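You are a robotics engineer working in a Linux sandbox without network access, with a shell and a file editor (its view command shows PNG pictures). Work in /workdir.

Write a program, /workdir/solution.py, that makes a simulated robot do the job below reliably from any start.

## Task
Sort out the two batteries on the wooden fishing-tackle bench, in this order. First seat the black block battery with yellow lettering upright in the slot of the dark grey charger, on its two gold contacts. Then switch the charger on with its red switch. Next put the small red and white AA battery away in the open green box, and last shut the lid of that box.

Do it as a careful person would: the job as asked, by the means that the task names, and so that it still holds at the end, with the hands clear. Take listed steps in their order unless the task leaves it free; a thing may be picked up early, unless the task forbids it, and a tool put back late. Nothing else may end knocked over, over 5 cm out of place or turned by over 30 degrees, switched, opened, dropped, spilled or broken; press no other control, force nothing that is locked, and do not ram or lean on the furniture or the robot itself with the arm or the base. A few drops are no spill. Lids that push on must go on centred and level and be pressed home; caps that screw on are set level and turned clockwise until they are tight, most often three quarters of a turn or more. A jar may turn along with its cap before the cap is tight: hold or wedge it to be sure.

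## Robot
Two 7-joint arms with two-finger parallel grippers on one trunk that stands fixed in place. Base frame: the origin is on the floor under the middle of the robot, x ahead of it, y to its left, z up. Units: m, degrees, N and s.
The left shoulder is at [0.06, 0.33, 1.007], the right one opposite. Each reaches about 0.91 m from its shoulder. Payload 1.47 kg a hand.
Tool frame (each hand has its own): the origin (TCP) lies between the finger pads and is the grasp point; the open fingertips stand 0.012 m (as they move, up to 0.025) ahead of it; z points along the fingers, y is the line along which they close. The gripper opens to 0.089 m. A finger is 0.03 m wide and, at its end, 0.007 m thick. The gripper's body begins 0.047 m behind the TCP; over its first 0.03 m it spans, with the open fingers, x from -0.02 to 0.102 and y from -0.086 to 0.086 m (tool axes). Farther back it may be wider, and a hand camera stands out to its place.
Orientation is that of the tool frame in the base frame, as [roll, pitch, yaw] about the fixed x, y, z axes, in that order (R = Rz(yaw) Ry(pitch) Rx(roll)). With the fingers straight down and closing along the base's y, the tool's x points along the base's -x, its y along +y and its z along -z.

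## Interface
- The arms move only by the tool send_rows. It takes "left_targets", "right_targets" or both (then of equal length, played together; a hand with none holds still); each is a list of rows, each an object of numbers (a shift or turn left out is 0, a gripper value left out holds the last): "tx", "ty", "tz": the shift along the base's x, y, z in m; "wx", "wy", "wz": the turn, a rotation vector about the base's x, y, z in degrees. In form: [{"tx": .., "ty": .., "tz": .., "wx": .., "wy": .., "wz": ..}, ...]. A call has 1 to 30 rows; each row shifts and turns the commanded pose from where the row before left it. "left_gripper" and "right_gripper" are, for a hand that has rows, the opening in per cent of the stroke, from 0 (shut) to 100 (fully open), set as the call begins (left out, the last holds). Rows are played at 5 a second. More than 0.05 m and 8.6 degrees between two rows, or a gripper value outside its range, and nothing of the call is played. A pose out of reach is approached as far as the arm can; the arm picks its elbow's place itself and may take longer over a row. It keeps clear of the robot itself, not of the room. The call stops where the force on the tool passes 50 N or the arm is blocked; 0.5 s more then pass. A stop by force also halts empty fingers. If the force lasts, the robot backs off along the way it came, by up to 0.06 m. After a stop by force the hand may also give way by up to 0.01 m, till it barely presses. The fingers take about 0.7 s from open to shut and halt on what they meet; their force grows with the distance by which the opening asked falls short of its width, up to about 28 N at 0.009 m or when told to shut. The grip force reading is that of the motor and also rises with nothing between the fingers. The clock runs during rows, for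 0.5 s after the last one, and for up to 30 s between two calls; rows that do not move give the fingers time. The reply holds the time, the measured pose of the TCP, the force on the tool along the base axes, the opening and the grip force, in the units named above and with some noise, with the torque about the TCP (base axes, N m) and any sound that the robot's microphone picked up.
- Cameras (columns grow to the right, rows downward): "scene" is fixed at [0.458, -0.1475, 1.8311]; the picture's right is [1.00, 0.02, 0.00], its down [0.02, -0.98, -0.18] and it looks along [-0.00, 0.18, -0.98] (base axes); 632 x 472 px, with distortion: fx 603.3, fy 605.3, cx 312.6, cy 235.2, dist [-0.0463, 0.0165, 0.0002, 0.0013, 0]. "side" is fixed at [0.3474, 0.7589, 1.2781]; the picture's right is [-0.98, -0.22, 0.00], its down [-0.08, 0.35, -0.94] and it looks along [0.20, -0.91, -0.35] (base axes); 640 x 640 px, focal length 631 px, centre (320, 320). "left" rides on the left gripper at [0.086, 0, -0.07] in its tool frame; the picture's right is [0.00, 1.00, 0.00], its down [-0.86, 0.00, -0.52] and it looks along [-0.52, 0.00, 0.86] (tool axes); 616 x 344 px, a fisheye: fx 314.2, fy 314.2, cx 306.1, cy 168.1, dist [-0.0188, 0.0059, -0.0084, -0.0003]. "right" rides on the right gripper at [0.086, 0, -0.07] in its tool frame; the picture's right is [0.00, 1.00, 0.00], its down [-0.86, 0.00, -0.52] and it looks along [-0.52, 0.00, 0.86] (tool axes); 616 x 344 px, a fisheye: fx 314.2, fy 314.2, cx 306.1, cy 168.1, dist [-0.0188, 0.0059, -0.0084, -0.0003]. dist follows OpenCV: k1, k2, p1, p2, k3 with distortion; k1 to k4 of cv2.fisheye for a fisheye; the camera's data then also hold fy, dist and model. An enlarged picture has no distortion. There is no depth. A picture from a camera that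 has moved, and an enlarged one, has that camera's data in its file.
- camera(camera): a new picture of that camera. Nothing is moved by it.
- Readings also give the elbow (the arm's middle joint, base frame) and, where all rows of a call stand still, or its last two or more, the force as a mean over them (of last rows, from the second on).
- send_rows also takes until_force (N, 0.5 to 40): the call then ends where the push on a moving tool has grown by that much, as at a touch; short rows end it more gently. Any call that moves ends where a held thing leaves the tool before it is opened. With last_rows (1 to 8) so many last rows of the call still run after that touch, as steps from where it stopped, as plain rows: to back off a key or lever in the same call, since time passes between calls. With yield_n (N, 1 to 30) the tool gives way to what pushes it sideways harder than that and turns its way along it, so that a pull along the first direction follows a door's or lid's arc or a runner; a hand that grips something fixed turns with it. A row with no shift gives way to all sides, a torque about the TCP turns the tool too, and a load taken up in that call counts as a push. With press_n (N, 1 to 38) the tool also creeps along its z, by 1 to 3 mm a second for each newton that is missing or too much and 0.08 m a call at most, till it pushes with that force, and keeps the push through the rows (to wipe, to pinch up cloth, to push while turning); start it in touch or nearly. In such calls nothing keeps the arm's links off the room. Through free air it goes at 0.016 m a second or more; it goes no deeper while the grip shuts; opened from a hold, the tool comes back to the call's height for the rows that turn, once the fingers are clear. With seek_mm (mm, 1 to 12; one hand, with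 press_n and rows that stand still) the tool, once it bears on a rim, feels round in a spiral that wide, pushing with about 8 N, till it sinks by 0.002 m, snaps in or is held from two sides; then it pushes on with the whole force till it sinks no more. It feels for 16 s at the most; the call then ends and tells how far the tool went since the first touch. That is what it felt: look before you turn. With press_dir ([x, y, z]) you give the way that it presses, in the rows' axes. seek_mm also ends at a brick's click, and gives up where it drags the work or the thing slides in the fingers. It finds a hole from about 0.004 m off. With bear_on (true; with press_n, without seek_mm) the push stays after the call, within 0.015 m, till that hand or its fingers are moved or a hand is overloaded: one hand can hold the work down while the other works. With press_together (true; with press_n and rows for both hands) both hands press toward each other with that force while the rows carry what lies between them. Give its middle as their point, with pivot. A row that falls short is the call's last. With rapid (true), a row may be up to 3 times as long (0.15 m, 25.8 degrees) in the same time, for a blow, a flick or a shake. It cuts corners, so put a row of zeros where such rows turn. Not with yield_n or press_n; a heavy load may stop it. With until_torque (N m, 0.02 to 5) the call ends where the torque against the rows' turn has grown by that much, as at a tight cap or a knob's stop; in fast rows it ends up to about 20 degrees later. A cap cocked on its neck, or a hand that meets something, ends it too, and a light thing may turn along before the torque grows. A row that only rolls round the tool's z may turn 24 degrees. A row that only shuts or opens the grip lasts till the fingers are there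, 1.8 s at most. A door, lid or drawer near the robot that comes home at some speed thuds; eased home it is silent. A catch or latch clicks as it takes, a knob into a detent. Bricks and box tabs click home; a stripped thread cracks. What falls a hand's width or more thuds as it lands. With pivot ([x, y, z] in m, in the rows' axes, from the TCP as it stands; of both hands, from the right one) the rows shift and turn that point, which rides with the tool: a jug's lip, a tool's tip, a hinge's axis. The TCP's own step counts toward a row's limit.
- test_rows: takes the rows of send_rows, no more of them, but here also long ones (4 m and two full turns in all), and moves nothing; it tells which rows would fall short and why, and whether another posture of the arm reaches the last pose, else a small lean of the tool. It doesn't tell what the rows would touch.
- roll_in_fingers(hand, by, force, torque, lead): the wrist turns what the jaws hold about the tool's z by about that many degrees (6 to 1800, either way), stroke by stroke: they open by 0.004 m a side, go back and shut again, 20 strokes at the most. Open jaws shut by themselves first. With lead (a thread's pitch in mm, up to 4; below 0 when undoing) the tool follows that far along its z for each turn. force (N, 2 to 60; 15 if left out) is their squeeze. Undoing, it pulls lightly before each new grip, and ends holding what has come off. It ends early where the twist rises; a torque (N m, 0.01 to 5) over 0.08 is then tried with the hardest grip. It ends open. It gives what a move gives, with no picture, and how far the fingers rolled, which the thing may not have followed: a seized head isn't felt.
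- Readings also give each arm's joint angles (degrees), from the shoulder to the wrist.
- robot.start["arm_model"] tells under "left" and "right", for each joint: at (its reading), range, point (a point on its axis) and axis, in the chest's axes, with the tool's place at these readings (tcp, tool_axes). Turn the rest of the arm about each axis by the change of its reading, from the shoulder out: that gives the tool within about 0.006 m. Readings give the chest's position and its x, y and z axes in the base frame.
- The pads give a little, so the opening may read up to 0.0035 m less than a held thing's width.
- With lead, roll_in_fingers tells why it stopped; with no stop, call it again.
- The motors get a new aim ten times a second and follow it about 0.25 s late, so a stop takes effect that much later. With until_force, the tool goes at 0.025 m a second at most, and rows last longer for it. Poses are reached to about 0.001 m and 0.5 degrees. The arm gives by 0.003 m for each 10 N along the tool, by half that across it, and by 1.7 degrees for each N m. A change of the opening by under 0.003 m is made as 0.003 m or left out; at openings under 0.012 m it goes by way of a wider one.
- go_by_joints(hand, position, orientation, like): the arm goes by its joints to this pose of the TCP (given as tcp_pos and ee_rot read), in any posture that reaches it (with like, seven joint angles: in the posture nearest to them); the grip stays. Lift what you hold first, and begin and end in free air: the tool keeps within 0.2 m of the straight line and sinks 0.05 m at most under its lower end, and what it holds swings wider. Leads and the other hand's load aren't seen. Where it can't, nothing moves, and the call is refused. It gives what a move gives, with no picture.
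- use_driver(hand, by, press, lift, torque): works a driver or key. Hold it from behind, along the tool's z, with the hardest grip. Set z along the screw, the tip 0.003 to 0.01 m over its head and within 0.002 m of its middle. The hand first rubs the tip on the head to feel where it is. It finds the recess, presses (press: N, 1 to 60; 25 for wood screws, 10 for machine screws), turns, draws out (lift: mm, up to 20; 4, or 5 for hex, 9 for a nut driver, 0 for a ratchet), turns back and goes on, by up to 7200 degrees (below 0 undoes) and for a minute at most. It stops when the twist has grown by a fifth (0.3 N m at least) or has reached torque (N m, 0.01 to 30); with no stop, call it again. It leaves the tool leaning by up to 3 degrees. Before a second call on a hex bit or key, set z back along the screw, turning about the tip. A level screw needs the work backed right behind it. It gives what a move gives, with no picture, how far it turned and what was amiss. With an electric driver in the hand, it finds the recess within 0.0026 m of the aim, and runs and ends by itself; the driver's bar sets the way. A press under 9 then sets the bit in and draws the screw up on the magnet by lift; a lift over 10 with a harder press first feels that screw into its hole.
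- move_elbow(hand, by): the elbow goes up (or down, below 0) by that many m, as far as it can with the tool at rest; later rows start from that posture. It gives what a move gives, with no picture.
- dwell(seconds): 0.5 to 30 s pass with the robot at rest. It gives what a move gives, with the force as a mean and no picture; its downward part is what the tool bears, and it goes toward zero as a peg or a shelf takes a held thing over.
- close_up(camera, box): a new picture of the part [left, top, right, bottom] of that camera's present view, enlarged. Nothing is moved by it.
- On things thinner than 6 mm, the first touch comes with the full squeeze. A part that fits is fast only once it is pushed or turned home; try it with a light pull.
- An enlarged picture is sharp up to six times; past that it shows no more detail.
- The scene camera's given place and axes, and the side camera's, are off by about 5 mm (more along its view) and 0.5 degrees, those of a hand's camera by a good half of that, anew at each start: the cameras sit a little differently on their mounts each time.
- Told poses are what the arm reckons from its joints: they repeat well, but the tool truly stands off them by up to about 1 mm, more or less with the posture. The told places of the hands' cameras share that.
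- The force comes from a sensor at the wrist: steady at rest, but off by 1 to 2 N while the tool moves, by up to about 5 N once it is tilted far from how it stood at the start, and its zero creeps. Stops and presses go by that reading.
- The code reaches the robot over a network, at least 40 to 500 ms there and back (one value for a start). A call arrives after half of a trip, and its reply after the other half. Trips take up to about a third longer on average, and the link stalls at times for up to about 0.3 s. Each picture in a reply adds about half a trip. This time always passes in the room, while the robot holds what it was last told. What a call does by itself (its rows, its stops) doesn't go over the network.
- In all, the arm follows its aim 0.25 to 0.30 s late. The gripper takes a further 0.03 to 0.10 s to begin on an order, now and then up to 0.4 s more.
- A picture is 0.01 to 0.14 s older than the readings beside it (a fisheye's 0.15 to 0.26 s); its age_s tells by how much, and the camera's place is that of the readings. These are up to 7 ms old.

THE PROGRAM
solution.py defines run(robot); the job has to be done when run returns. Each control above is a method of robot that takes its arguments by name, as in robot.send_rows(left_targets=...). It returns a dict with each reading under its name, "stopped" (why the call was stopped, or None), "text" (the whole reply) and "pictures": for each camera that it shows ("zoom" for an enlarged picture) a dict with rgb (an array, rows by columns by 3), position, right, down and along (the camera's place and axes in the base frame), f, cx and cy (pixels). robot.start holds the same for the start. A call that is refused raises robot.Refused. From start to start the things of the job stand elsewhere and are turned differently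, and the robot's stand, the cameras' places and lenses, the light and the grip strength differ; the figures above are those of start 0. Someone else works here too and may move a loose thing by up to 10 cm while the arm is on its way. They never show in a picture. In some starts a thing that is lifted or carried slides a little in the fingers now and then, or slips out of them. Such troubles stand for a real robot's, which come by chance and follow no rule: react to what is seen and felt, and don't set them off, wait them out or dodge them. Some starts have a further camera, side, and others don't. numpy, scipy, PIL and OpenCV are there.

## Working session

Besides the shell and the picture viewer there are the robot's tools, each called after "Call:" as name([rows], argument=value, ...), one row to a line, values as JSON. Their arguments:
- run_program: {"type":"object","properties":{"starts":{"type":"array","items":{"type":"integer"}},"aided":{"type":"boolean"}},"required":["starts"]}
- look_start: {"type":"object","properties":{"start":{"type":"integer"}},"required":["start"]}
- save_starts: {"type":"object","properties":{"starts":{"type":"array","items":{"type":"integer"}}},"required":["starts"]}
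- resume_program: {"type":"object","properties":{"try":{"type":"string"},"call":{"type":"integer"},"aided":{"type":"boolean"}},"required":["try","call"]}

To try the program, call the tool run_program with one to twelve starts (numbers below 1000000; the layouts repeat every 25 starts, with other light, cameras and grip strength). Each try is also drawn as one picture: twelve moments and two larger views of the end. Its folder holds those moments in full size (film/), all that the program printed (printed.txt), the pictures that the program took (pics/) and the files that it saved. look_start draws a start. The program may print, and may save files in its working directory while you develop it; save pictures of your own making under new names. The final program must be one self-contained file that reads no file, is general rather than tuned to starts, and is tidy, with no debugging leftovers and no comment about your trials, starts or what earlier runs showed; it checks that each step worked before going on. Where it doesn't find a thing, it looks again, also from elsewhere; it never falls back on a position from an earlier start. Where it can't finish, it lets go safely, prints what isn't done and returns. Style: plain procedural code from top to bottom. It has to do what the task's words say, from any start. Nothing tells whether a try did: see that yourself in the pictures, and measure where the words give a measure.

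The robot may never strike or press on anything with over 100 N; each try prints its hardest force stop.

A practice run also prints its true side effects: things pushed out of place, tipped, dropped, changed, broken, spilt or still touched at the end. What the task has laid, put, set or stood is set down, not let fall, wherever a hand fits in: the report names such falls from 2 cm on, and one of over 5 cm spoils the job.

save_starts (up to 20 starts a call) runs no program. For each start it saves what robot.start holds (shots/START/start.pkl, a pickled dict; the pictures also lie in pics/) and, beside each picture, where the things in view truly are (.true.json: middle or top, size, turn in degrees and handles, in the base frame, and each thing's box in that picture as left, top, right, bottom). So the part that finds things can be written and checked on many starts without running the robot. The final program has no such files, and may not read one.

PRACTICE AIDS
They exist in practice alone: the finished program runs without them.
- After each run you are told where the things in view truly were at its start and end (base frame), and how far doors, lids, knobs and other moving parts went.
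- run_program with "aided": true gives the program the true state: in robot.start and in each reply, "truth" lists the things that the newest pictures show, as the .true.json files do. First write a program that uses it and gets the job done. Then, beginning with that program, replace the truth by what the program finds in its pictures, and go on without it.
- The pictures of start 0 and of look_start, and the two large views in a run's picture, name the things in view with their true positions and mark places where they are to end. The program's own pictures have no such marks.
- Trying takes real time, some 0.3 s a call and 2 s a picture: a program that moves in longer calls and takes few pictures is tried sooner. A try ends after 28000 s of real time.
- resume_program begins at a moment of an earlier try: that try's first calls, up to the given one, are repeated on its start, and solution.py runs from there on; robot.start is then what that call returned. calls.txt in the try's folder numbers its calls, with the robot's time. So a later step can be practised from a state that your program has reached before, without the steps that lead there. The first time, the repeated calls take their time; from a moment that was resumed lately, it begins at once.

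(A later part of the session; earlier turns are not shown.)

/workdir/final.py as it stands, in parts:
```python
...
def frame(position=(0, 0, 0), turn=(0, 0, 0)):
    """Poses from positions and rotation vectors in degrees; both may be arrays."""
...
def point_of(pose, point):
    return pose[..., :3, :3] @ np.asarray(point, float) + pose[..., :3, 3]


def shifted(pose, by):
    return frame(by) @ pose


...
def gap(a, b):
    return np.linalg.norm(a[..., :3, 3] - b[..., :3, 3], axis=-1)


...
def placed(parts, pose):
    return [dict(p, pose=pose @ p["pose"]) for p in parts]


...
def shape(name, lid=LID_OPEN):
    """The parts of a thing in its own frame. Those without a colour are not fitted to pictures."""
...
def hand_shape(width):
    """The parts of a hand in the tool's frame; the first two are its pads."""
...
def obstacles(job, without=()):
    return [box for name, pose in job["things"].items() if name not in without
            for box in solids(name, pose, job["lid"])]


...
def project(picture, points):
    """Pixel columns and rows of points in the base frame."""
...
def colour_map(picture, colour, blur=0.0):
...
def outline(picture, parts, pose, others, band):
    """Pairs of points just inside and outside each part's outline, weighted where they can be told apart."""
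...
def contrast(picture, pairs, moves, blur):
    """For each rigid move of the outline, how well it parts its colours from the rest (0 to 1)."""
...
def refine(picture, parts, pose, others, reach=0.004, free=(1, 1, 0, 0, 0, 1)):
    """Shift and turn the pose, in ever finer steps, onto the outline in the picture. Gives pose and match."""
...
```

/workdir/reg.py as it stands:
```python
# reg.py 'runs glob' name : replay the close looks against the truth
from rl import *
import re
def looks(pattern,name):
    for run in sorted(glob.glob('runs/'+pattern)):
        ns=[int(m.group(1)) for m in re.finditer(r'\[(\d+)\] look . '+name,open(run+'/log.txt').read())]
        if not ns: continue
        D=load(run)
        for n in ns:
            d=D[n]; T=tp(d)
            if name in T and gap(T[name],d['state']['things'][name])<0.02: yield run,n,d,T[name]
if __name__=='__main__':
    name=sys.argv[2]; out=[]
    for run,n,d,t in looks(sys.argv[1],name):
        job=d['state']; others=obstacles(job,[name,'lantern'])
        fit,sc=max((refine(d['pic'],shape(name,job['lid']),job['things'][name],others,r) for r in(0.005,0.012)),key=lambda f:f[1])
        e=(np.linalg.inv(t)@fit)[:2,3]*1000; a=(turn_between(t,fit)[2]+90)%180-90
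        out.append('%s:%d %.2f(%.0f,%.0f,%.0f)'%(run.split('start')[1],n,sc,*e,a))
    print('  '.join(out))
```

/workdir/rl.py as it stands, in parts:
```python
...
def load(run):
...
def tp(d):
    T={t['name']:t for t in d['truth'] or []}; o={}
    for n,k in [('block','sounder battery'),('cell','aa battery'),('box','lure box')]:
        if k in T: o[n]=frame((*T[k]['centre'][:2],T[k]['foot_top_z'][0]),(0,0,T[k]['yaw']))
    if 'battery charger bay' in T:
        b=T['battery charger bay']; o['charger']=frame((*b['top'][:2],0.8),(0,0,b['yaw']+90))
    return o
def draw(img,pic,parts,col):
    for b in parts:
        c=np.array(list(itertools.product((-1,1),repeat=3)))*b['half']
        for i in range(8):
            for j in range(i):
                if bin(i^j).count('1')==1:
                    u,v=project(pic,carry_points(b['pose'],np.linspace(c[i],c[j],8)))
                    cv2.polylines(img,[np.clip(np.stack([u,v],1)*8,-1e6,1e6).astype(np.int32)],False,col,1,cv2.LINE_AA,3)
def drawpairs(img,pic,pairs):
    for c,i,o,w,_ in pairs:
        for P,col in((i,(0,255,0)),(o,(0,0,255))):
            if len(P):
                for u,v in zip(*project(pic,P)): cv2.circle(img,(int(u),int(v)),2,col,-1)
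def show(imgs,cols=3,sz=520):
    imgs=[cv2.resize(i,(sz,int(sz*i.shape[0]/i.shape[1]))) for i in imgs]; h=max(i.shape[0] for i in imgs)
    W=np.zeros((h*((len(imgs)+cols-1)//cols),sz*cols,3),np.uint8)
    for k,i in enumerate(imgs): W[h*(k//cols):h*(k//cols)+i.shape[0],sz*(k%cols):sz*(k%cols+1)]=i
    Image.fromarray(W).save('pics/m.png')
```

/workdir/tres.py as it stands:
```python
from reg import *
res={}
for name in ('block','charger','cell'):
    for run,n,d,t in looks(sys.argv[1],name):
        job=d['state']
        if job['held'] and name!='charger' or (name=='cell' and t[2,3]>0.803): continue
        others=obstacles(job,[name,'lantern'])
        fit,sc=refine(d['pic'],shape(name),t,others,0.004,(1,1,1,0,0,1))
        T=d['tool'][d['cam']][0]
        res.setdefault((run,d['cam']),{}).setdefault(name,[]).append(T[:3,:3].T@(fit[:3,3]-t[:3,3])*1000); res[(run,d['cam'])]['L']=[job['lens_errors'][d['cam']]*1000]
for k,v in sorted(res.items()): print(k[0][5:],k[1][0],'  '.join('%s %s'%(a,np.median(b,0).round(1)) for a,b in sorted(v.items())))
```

```bash
cd /workdir && cut -c1-190 runs/010_start23/log.txt | sed -n 1,70p | grep -v TOUCH
```

```text
[6] lens [  4.7   3.9 -11.4] 0.70
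[9] lens [-2.1 -1.8 -0.5] 0.85
[15] take block left STAGE room 0.011 w 0.07 slant 1 [  0.48  -0.08   0.84 -54.23   9.19 -99.61] -> [   0.54    0.04    0.84  -42.13   35.35 -130.  ] err [-4.6 -0.3] -0.6
[18] look l block 0.90 err [0.6 3. ] -0.5 
[20] look l block 0.96 err [1.5 3.2] -0.9 
[22] look l block 0.93 err [2.2 1.7] -2.2 
[25] HELD off [ 0.  -3.9  0.1] tilt 0
[25] lifted t=81.3 28.1
[27] HELD off [-2.  -3.2 -0.1] tilt 0
[29] lower 0.0002
[35] take block left final room 0.030 w 0.07 slant 0 [   0.54    0.03    0.84  -22.92   19.36 -130.19] -> [  0.76   0.15   0.88  -0.14 -30.    -0.27] err [-3.6 -1.2] -0.2
[38] look l block 0.99 err [ 0.3 -0.5] 0.1 
[40] look l block 0.98 err [ 0.4 -0.3] -0.4 
[42] look l block 0.90 err [-1.2  0.6] 0.9 
[45] lifted t=119.9 27.9
[47] look l charger 0.99 err [-2.3  2.3] -0.7 
[51] lower -0.0001
[54] look l charger 0.97 err [0.5 4. ] 0.2 
[58] press height -0.0008
[68] look l charger 0.99 err [-1.9  1.6] -0.7 
[73] press height -0.0051
[78] look l charger 0.98 err [-1.5  3.1] -0.1 
[83] take cell right final room 0.016 w 0.0142 slant 0 [   0.63    0.16    0.83   18.88   -6.6  -109.25] -> [   0.49   -0.23    0.84   19.66   -3.69 -100.63] err [-1.8 -0.6] -1.3
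[86] look r cell 0.92 err [0.1 1.3] -0.2 
[88] look r cell 0.91 err [0.6 2.8] 1.8 
[92] lifted t=223.4 28.1
[95] HELD off [-0.6 -2.6  0.5] tilt 1
[95] look r box 0.49 err [-3.  -0.7] -0.0 lid 100
Setback while trying to put the AA battery in the box: the box is not where it was
[96] HELD off [-0.6 -2.6  0.5] tilt 1
[102] lower -0.0001
[108] take cell right final room 0.016 w 0.0142 slant 0 [ 0.47  0.03  0.83 -0.   -0.   78.94] -> [   0.49   -0.22    0.83    0.      0.   -100.35] err [-3.3 -0.4] -0.1
[111] look r cell 0.99 err [ 1.1 -3. ] 0.5 
[113] look r cell 0.86 err [ 0.7 -4.6] 0.6 
[117] HELD off [ 1.2  5.1 -0.4] tilt 38
[117] lifted t=284.7 28.3
[120] HELD off [-0.6 -4.   0.3] tilt 38
[120] look r box 0.82 err [-2.1 -1.8] 0.5 lid 100
[122] HELD off [-0.2 -4.4  0.6] tilt 39
[124] lower 0.0
[127] look r box 0.79 err [-1.9 -1.2] 0.4 lid 100
[128] look r cell 0.96 err [ 1.  -1.9] 0.5 
[137] look r box 0.83 err [5.4 0.2] -0.6 lid 100
[141]    r [0.4571, -0.26, 0.9237] F [-0.3, 0.4, -1.0] w 0.05  thud  t=341.4 
[143] look r box 0.89 err [4.5 0.9] -0.6 lid 0
[148] press height 0.0018
All done.
cpu 75
```

```bash
cd /workdir && export OMP_NUM_THREADS=1; grep -n -E "charger|TOUCH|press|Setback" runs/010_start14/log.txt | cut -c1-130 | sed -n 7,38p; cat > tl.py <<'E'
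from rl import *
imgs=[]
for a in sys.argv[1:]:
    run,h=a.split(':'); run='runs/'+run; D=load(run); st=pickle.load(open('shots/%s/start.pkl'%run.split('start')[1],'rb'))
    d=[d for n,d in D.items() if d['cam']==h][0]; p0=dict(st['pictures'][h]); 
    tool=frame(st[h+'_tcp_pos'],Rotation.from_euler('xyz',st[h+'_ee_rot'],degrees=True).as_rotvec(degrees=True)); w=st[h+'_width']
    pictures=[p0,d['pic']]
    steady = dict(pictures[0], maps={"casing": np.min([colour_map(p, "casing") for p in pictures], 0)})
    parts = hand_shape(w)
    pads = [dict(pad, colour="casing", rounding=0.001) for pad in parts[:2]]
    fit, score = refine(steady, pads, tool, placed(parts[2:], tool), 0.005, (1, 1, 1, 0, 0, 0))
    print(h,point_of(np.linalg.inv(tool), fit[:3, 3])*1000,score)
    for im in (p0['rgb'].copy(),d['pic']['rgb'].copy()):
        im=cv2.resize(im[200:,90:530],None,fx=2,fy=2,interpolation=cv2.INTER_CUBIC); im=(255*(im/255.)**0.7).astype(np.uint8)
        z=dict(steady,f=steady['f']*2,fy=steady['fy']*2,cx=(steady['cx']-90+.5)*2-.5,cy=(steady['cy']-200+.5)*2-.5)
        draw(im,z,placed(pads,fit),(0,255,0)); imgs.append(im)
show(imgs,2,880)
E
python tl.py 010_start15:left 008_start12:left 008_start6:left; python tres.py 010_start15
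```

```text
15:[37]    l [0.7699, 0.2, 0.9099] F [-0.5, 0.0, 0.5] w 0.0   TOUCH t=75.9 
16:[37] press height -0.0001
17:[47] look l charger 0.85 err [-0.7 -0.3] -0.5 
18:[51]    l [0.7115, 0.1649, 0.8639] F [-0.3, -0.5, 0.7] w 0.0   TOUCH t=110.5 
19:[52]    l [0.7113, 0.1649, 0.8637] F [-1.4, 0.1, 1.7] w 0.0  click TOUCH t=112.5 
20:[52] press height -0.0017
21:[57] look l charger 0.86 err [-1.  -0.2] -0.4 
22:Setback while trying to switch the charger on: the display stays blank
23:[64] look l charger 0.86 err [-0.9  0.2] -0.5 
24:[68]    l [0.7115, 0.1651, 0.8642] F [0.5, -0.5, 0.7] w 0.0   TOUCH t=149.0 
25:[69]    l [0.7113, 0.1651, 0.8639] F [-1.2, -0.3, 1.9] w 0.0  click TOUCH t=151.0 
26:[69] press height -0.0015
27:[74] look l charger 0.86 err [-0.8 -0.1] -0.5 
28:Setback while trying to switch the charger on: the display stays blank
29:[81] look l charger 0.85 err [-0.8 -0.2] -0.5 
30:[85]    l [0.7108, 0.1647, 0.8638] F [-0.5, -0.5, 1.0] w 0.0   TOUCH t=187.3 
31:[86]    l [0.7108, 0.1648, 0.8636] F [-0.5, -0.8, 2.3] w 0.0   TOUCH t=189.2 
32:[86] press height -0.0018
34:[87] press height -0.0060
35:[93] look l charger 0.86 err [-0.7  1.5] -0.3 
44:[114]    l [0.4676, -0.1764, 0.8354] F [0.3, -0.4, 0.7] w 0.0141   TOUCH t=246.1 
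51:[136]    r [0.4473, -0.1372, 0.885] F [-0.1, 0.3, 0.6] w 0.0   TOUCH t=299.7 
52:[137]    r [0.4474, -0.1372, 0.8849] F [-0.2, 0.3, 1.2] w 0.0   TOUCH t=301.3 
53:[137] press height 0.0017
left [-1.0404  0.0731  0.6212] 0.8704917126670316
left [-2.0905 -4.0276 -1.8551] 0.945370886892698
left [-2.769  -1.0005  1.8591] 0.9672825078548064
010_start15 l L [-1.   0.1  0.6]  block [ 0.8  1.5 -0.4]  cell [-3.5  2.   2.2]  charger [ 0.8  2.6 -0.1]
```

View /workdir/pics/m.png

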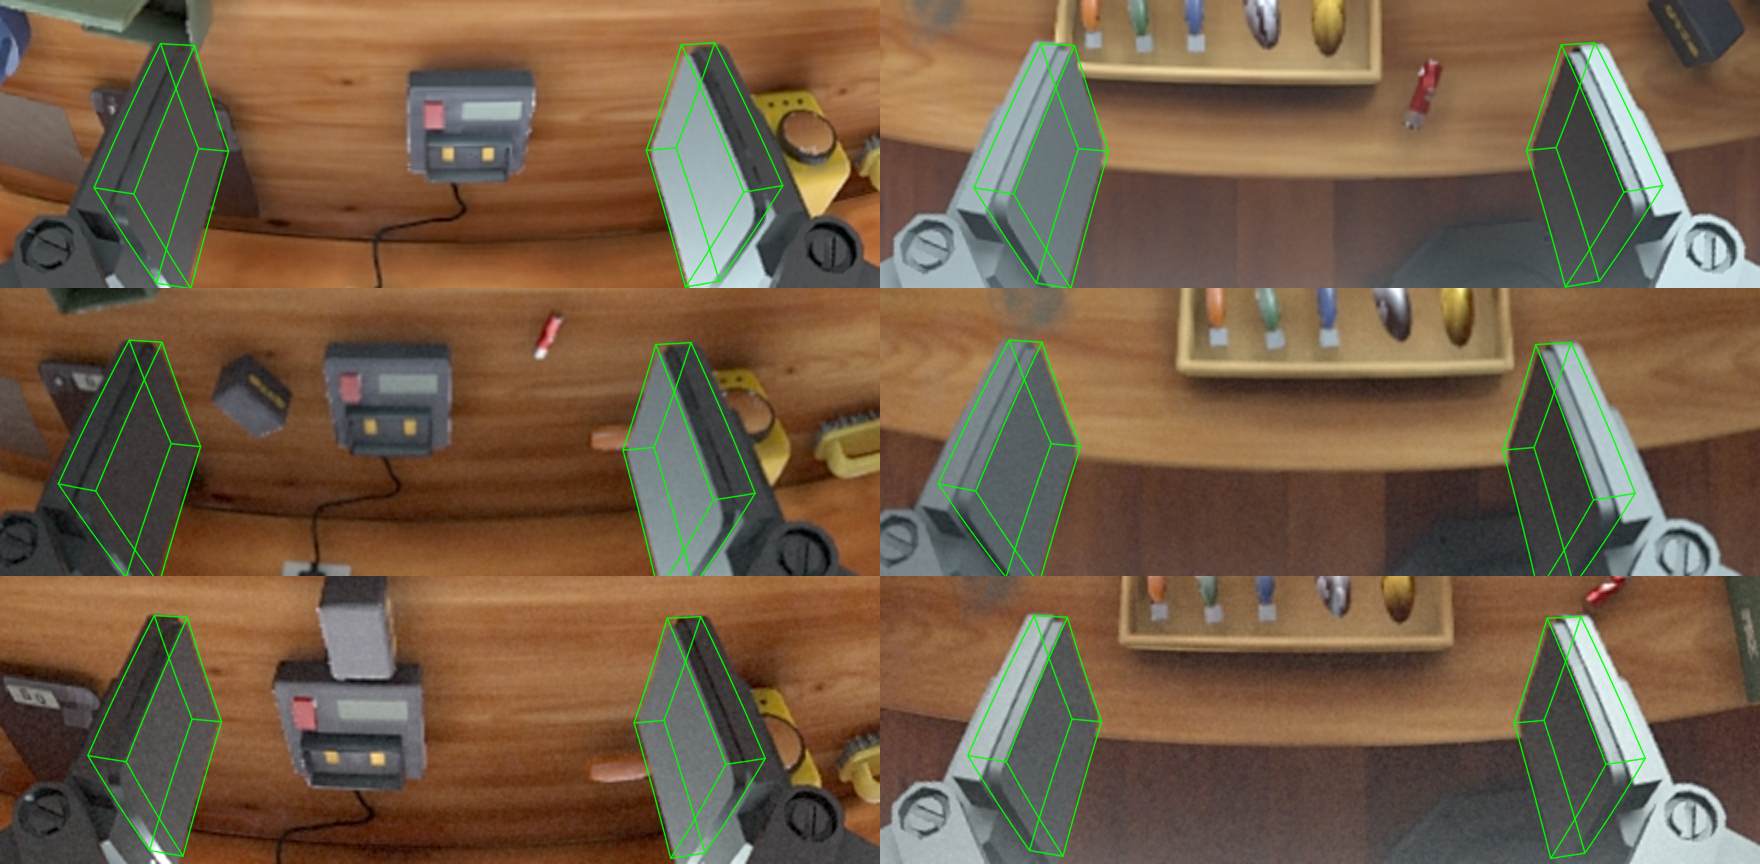

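```bash
cd /workdir && export OMP_NUM_THREADS=1; python - <<'E'
from rl import *
D=load('runs/010_start23'); imgs=[]
for n in (95,120,137):
    d=D[n]; pic=d['pic']; job=d['state']; img=(255*(pic['rgb']/255.)**0.6).astype(np.uint8)
    others=obstacles(job,['box','lantern']); parts=shape('box',job['lid'])
    fit,sc=refine(pic,parts,job['things']['box'],others,0.006)
    prs=outline(pic,parts,fit,others,0.003); drawpairs(img,pic,prs); print(n,sc,[(p[3].sum().round(2),p[4].round(1)) for p in prs])
    imgs+=[img,(np.dstack([colour_map(pic,'green')]*3)*255).astype(np.uint8)]
show(imgs,2,616)
E
grep -h "look . box" runs/010_*/log.txt | awk '{print $5}' | sort | tr '\n' ' '; echo; grep -h "find" runs/010_*/log.txt | cut -c1-120 | head -20
```

```text
95 0.49289934120180323 [(np.float64(2.41), np.float64(3.0)), (np.float64(0.37), np.float64(3.0)), (np.float64(0.0), np.float64(0.7))]
120 0.822262670222107 [(np.float64(2.12), np.float64(3.0)), (np.float64(0.0), np.float64(3.0)), (np.float64(0.0), np.float64(0.7))]
137 0.8316296419619604 [(np.float64(1.34), np.float64(3.0)), (np.float64(1.53), np.float64(3.0)), (np.float64(0.7), np.float64(0.7))]
0.49 0.56 0.65 0.66 0.67 0.67 0.67 0.67 0.69 0.69 0.73 0.74 0.77 0.79 0.79 0.80 0.82 0.82 0.83 0.83 0.84 0.84 0.84 0.85 0.85 0.85 0.85 0.85 0.86 0.86 0.86 0.87 0.88 0.89 0.89 0.90 0.90 0.91 0.92 0.92 0.94 0.94 0.95 0.95 0.96 0.96 0.97 0.97 0.98 
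[9] find scene charger () [0.58] err [13.   1.9] 1.0 lid 100.0
[12] find scene charger () [0.57] err [-5.3  0.6] 0.9 lid 100.0
[36] find scene cell [0.7, 0.91] 0.99 err [-0.3  2. ] 0.4 []
[67] find scene cell [0.6, 0.92] 0.99 err [-0.3  2. ] 0.4 ['block']
[85] find scene cell [0.67, 0.9] 0.99 err [-0.3  2. ] 0.5 ['block']
[98] find scene charger () [0.29] False lid 100.0
```

View /workdir/pics/m.png

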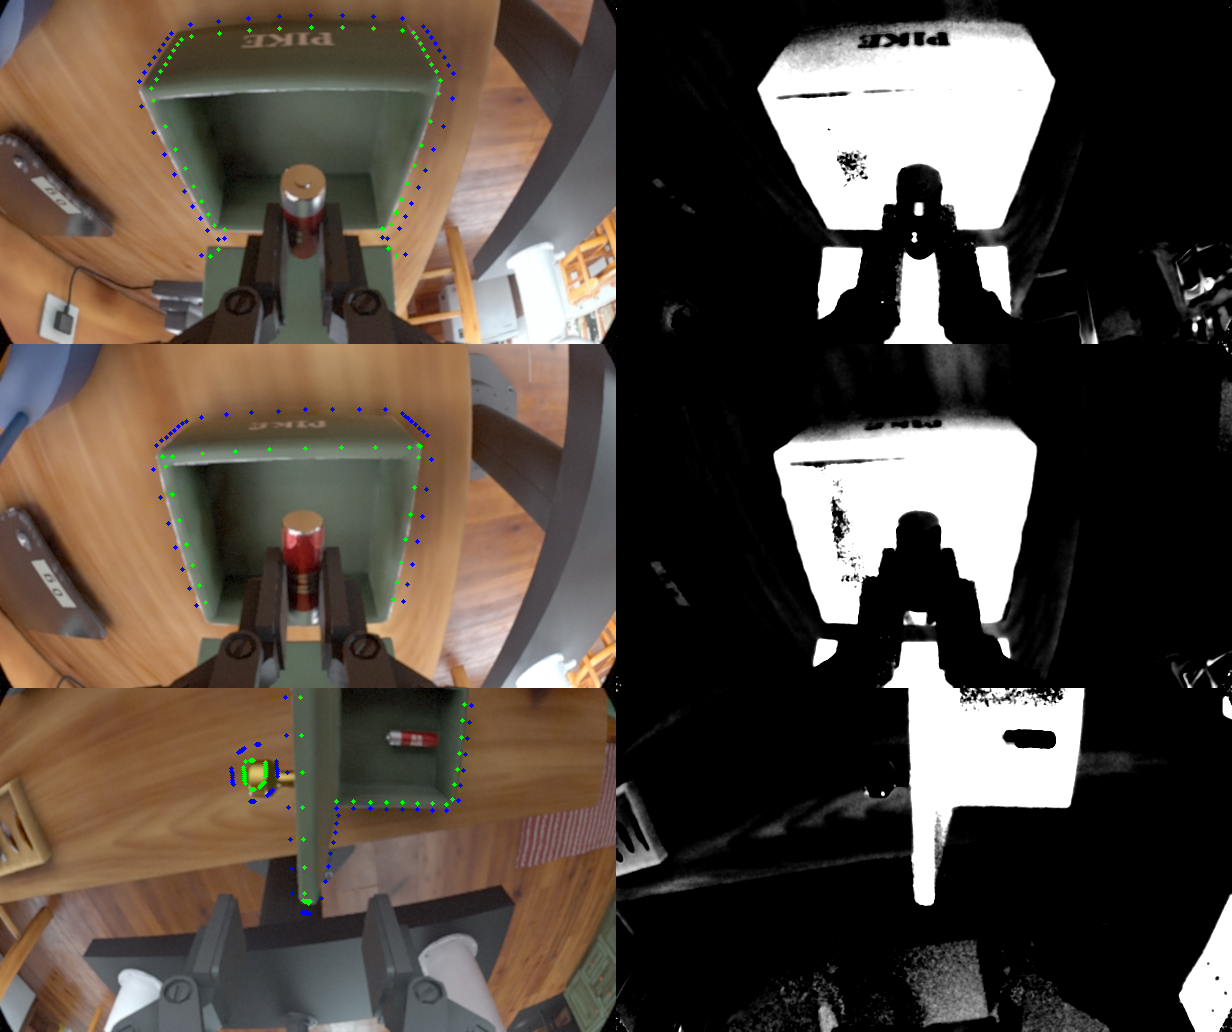

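```bash
cd /workdir && export OMP_NUM_THREADS=1; cat > tmoved.py <<'E'
from reg import *
rng=np.random.default_rng(1)
for name in sys.argv[1:]:
    good=[];bad=[]
    for run,n,d,t in looks('010_*',name):
        job=d['state']; others=obstacles(job,[name,'lantern']); lid=job['lid']
        if name=='box': lid=[x['now'] for x in d['truth'] if x['name']=='lure box lid']; lid=100 if not lid or lid[0]>50 else 0
        f=lambda p:max((refine(d['pic'],shape(name,lid),p,others,r) for r in(0.005,0.012)),key=lambda f:f[1])
        good.append(f(job['things'][name])[1])
        for k in range(2):
            a=rng.uniform(0,6.3); r=rng.uniform(0.025,0.08); p=shifted(t@frame(turn=(0,0,rng.uniform(-20,20))),(r*np.cos(a),r*np.sin(a),0))
            fit,sc=f(p)
            if gap(fit,t)>0.008: bad.append(sc if gap(fit,p)<0.02 else 0)
    print(name,'good',np.sort(good)[:8].round(2),'bad',np.sort(bad)[::-1][:14].round(2),len(bad))
E
python tmoved.py box cell > /tmp/a.txt & python tmoved.py charger block > /tmp/b.txt; wait; cat /tmp/a.txt /tmp/b.txt
python - <<'E'
from rl import *
D=load('runs/010_start14'); imgs=[]
for n in (9,98):
    d=D[n]; pic=d['pic']; job=d['state']; t=tp(d)['charger']; img=pic['rgb'].copy()
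    others=obstacles(job,['charger','lantern']); parts=shape('charger')
    fit,sc=refine(pic,parts,t,others,0.012); prs=outline(pic,parts,fit,others,0.0035)
    print(n,sc,[(p[0],p[3].sum().round(2),contrast(pic,[p[:4]+(0,)],np.eye(4)[None],0).round(2) if len(p[3]) else 0) for p in prs])
    u,v=map(int,project(pic,t[:3,3])); c=lambda i:cv2.resize(i[max(v-80,0):v+80,max(u-80,0):u+80],None,fx=3,fy=3,interpolation=cv2.INTER_NEAREST)
    imgs+=[c(img)]+[c((np.dstack([colour_map(pic,k)]*3)*255).astype(np.uint8)) for k in('casing','display','red')]
show(imgs,4,380)
E
```

```text
box good [0.49 0.56 0.65 0.66 0.67 0.67 0.67 0.67] bad [0.61 0.4  0.4  0.12 0.11 0.11 0.1  0.09 0.05 0.   0.   0.   0.   0.  ] 35
cell good [0.69 0.69 0.78 0.81 0.84 0.85 0.85 0.86] bad [0.1  0.09 0.08 0.06 0.03 0.02 0.02 0.01 0.01 0.   0.   0.   0.   0.  ] 50
charger good [0.77 0.85 0.85 0.86 0.86 0.86 0.86 0.88] bad [0.23 0.23 0.2  0.2  0.19 0.19 0.19 0.16 0.13 0.13 0.06 0.06 0.05 0.03] 46
block good [0.59 0.64 0.85 0.87 0.88 0.89 0.9  0.9 ] bad [0.13 0.11 0.06 0.05 0.04 0.03 0.03 0.03 0.02 0.02 0.02 0.02 0.   0.  ] 47
9 0.5575446107315701 [('casing', np.float64(2.0), array([0.8])), ('red', np.float64(1.0), array([0.29])), ('display', np.float64(1.0), array([0.42])), ('gold', np.float64(0.7), array([0.14])), ('gold', np.float64(0.7), array([0.16]))]
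98 0.0 [('casing', np.float64(0.0), 0), ('red', np.float64(0.0), 0), ('display', np.float64(0.0), 0), ('gold', np.float64(0.0), 0), ('gold', np.float64(0.0), 0)]Traceback (most recent call last):
  File "<stdin>", line 9, in <module>
  File "<stdin>", line 8, in <lambda>
cv2.error: OpenCV(4.12.0) /io/opencv/modules/imgproc/src/resize.cpp:4208: error: (-215:Assertion failed) !ssize.empty() in function 'resize'
```

View /workdir/pics/m.png

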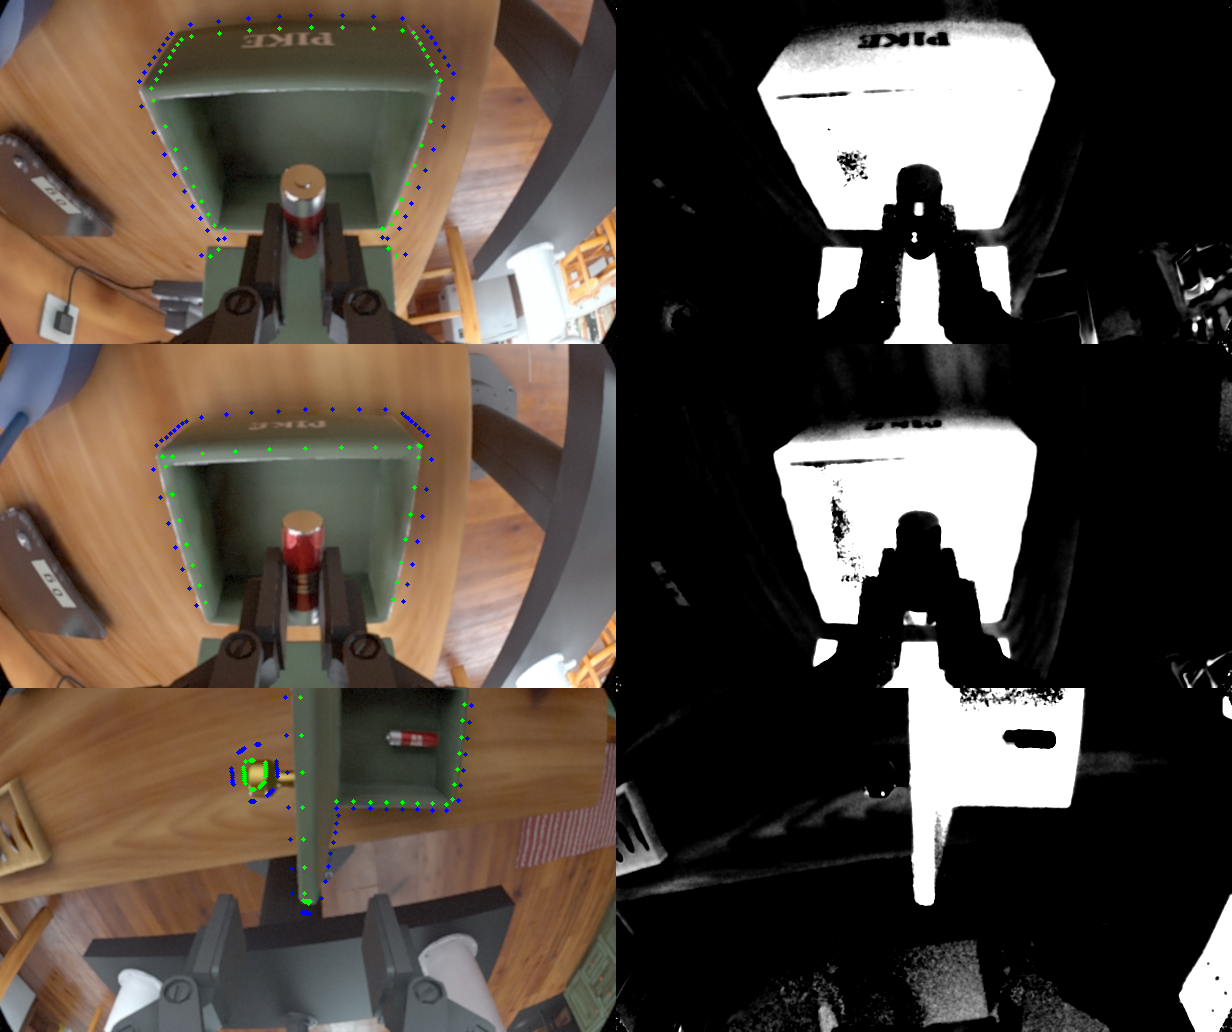

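```bash
cd /workdir && export OMP_NUM_THREADS=1; grep -A4 -B2 "find scene charger () .0.29" runs/010_*/log.txt | cut -c1-170; grep -l "0.58\] err" runs/010_*/log.txt; cat > tch.py <<'E'
from rl import *
imgs=[]
for a in sys.argv[1:]:
    run,n=a.split(':'); D=load('runs/'+run); n=max(k for k in D if k<=int(n) and D[k]['pic']['rgb'].shape[1]==632)
    d=D[n]; pic=d['pic']; job=d['state']; t=job['things'].get('charger',tp(d).get('charger')); img=pic['rgb'].copy()
    others=obstacles(job,['charger','lantern']); parts=shape('charger')
    fit,sc=refine(pic,parts,t,others,0.012); prs=outline(pic,parts,fit,others,0.0035)
    print(n,sc,[(p[0],float(p[3].sum().round(2)),contrast(pic,[p[:4]+(0,)],np.eye(4)[None],0).round(2) if len(p[3]) else 0) for p in prs])
    u,v=map(int,project(pic,t[:3,3])); c=lambda i:cv2.resize(i[max(v-80,0):v+80,max(u-80,0):u+80],(480,480),interpolation=cv2.INTER_NEAREST)
    imgs+=[c(img)]+[c((np.dstack([colour_map(pic,k)]*3)*255).astype(np.uint8)) for k in('casing','display','red')]
show(imgs,4,380)
E
R=$(grep -l "find scene charger () .0.29" runs/010_*/log.txt | cut -d/ -f2); python tch.py 010_start14:9 $R:98
```

```text
runs/010_start19/log.txt-[92] look r box 0.83 err [-1.9 -0.9] 0.1 lid 100
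runs/010_start19/log.txt-[93] look r cell 0.95 err [-4.   6.2] -0.8 
runs/010_start19/log.txt:[98] find scene charger () [0.29] False lid 100.0
runs/010_start19/log.txt-[105] look r box 0.69 err [4.7 2.9] -0.2 lid 100
runs/010_start19/log.txt-[108]    r [0.6154, -0.1153, 0.8838] F [0.0, 0.3, 0.3] w 0.0497  thud  t=240.0 
runs/010_start19/log.txt-[111] look r box 0.97 err [-0.4  1.8] 0.6 lid 0
runs/010_start19/log.txt-[115]    r [0.7035, -0.1154, 0.8851] F [0.0, -0.1, 1.2] w 0.0   TOUCH t=256.4 
runs/010_start14/log.txt
9 0.5575446107315701 [('casing', 2.0, array([0.8])), ('red', 1.0, array([0.29])), ('display', 1.0, array([0.42])), ('gold', 0.7, array([0.14])), ('gold', 0.7, array([0.16]))]
98 0.9341262887685522 [('casing', 2.0, array([0.97])), ('red', 1.0, array([0.64])), ('display', 1.0, array([0.74])), ('gold', 0.0, 0), ('gold', 0.0, 0)]
```

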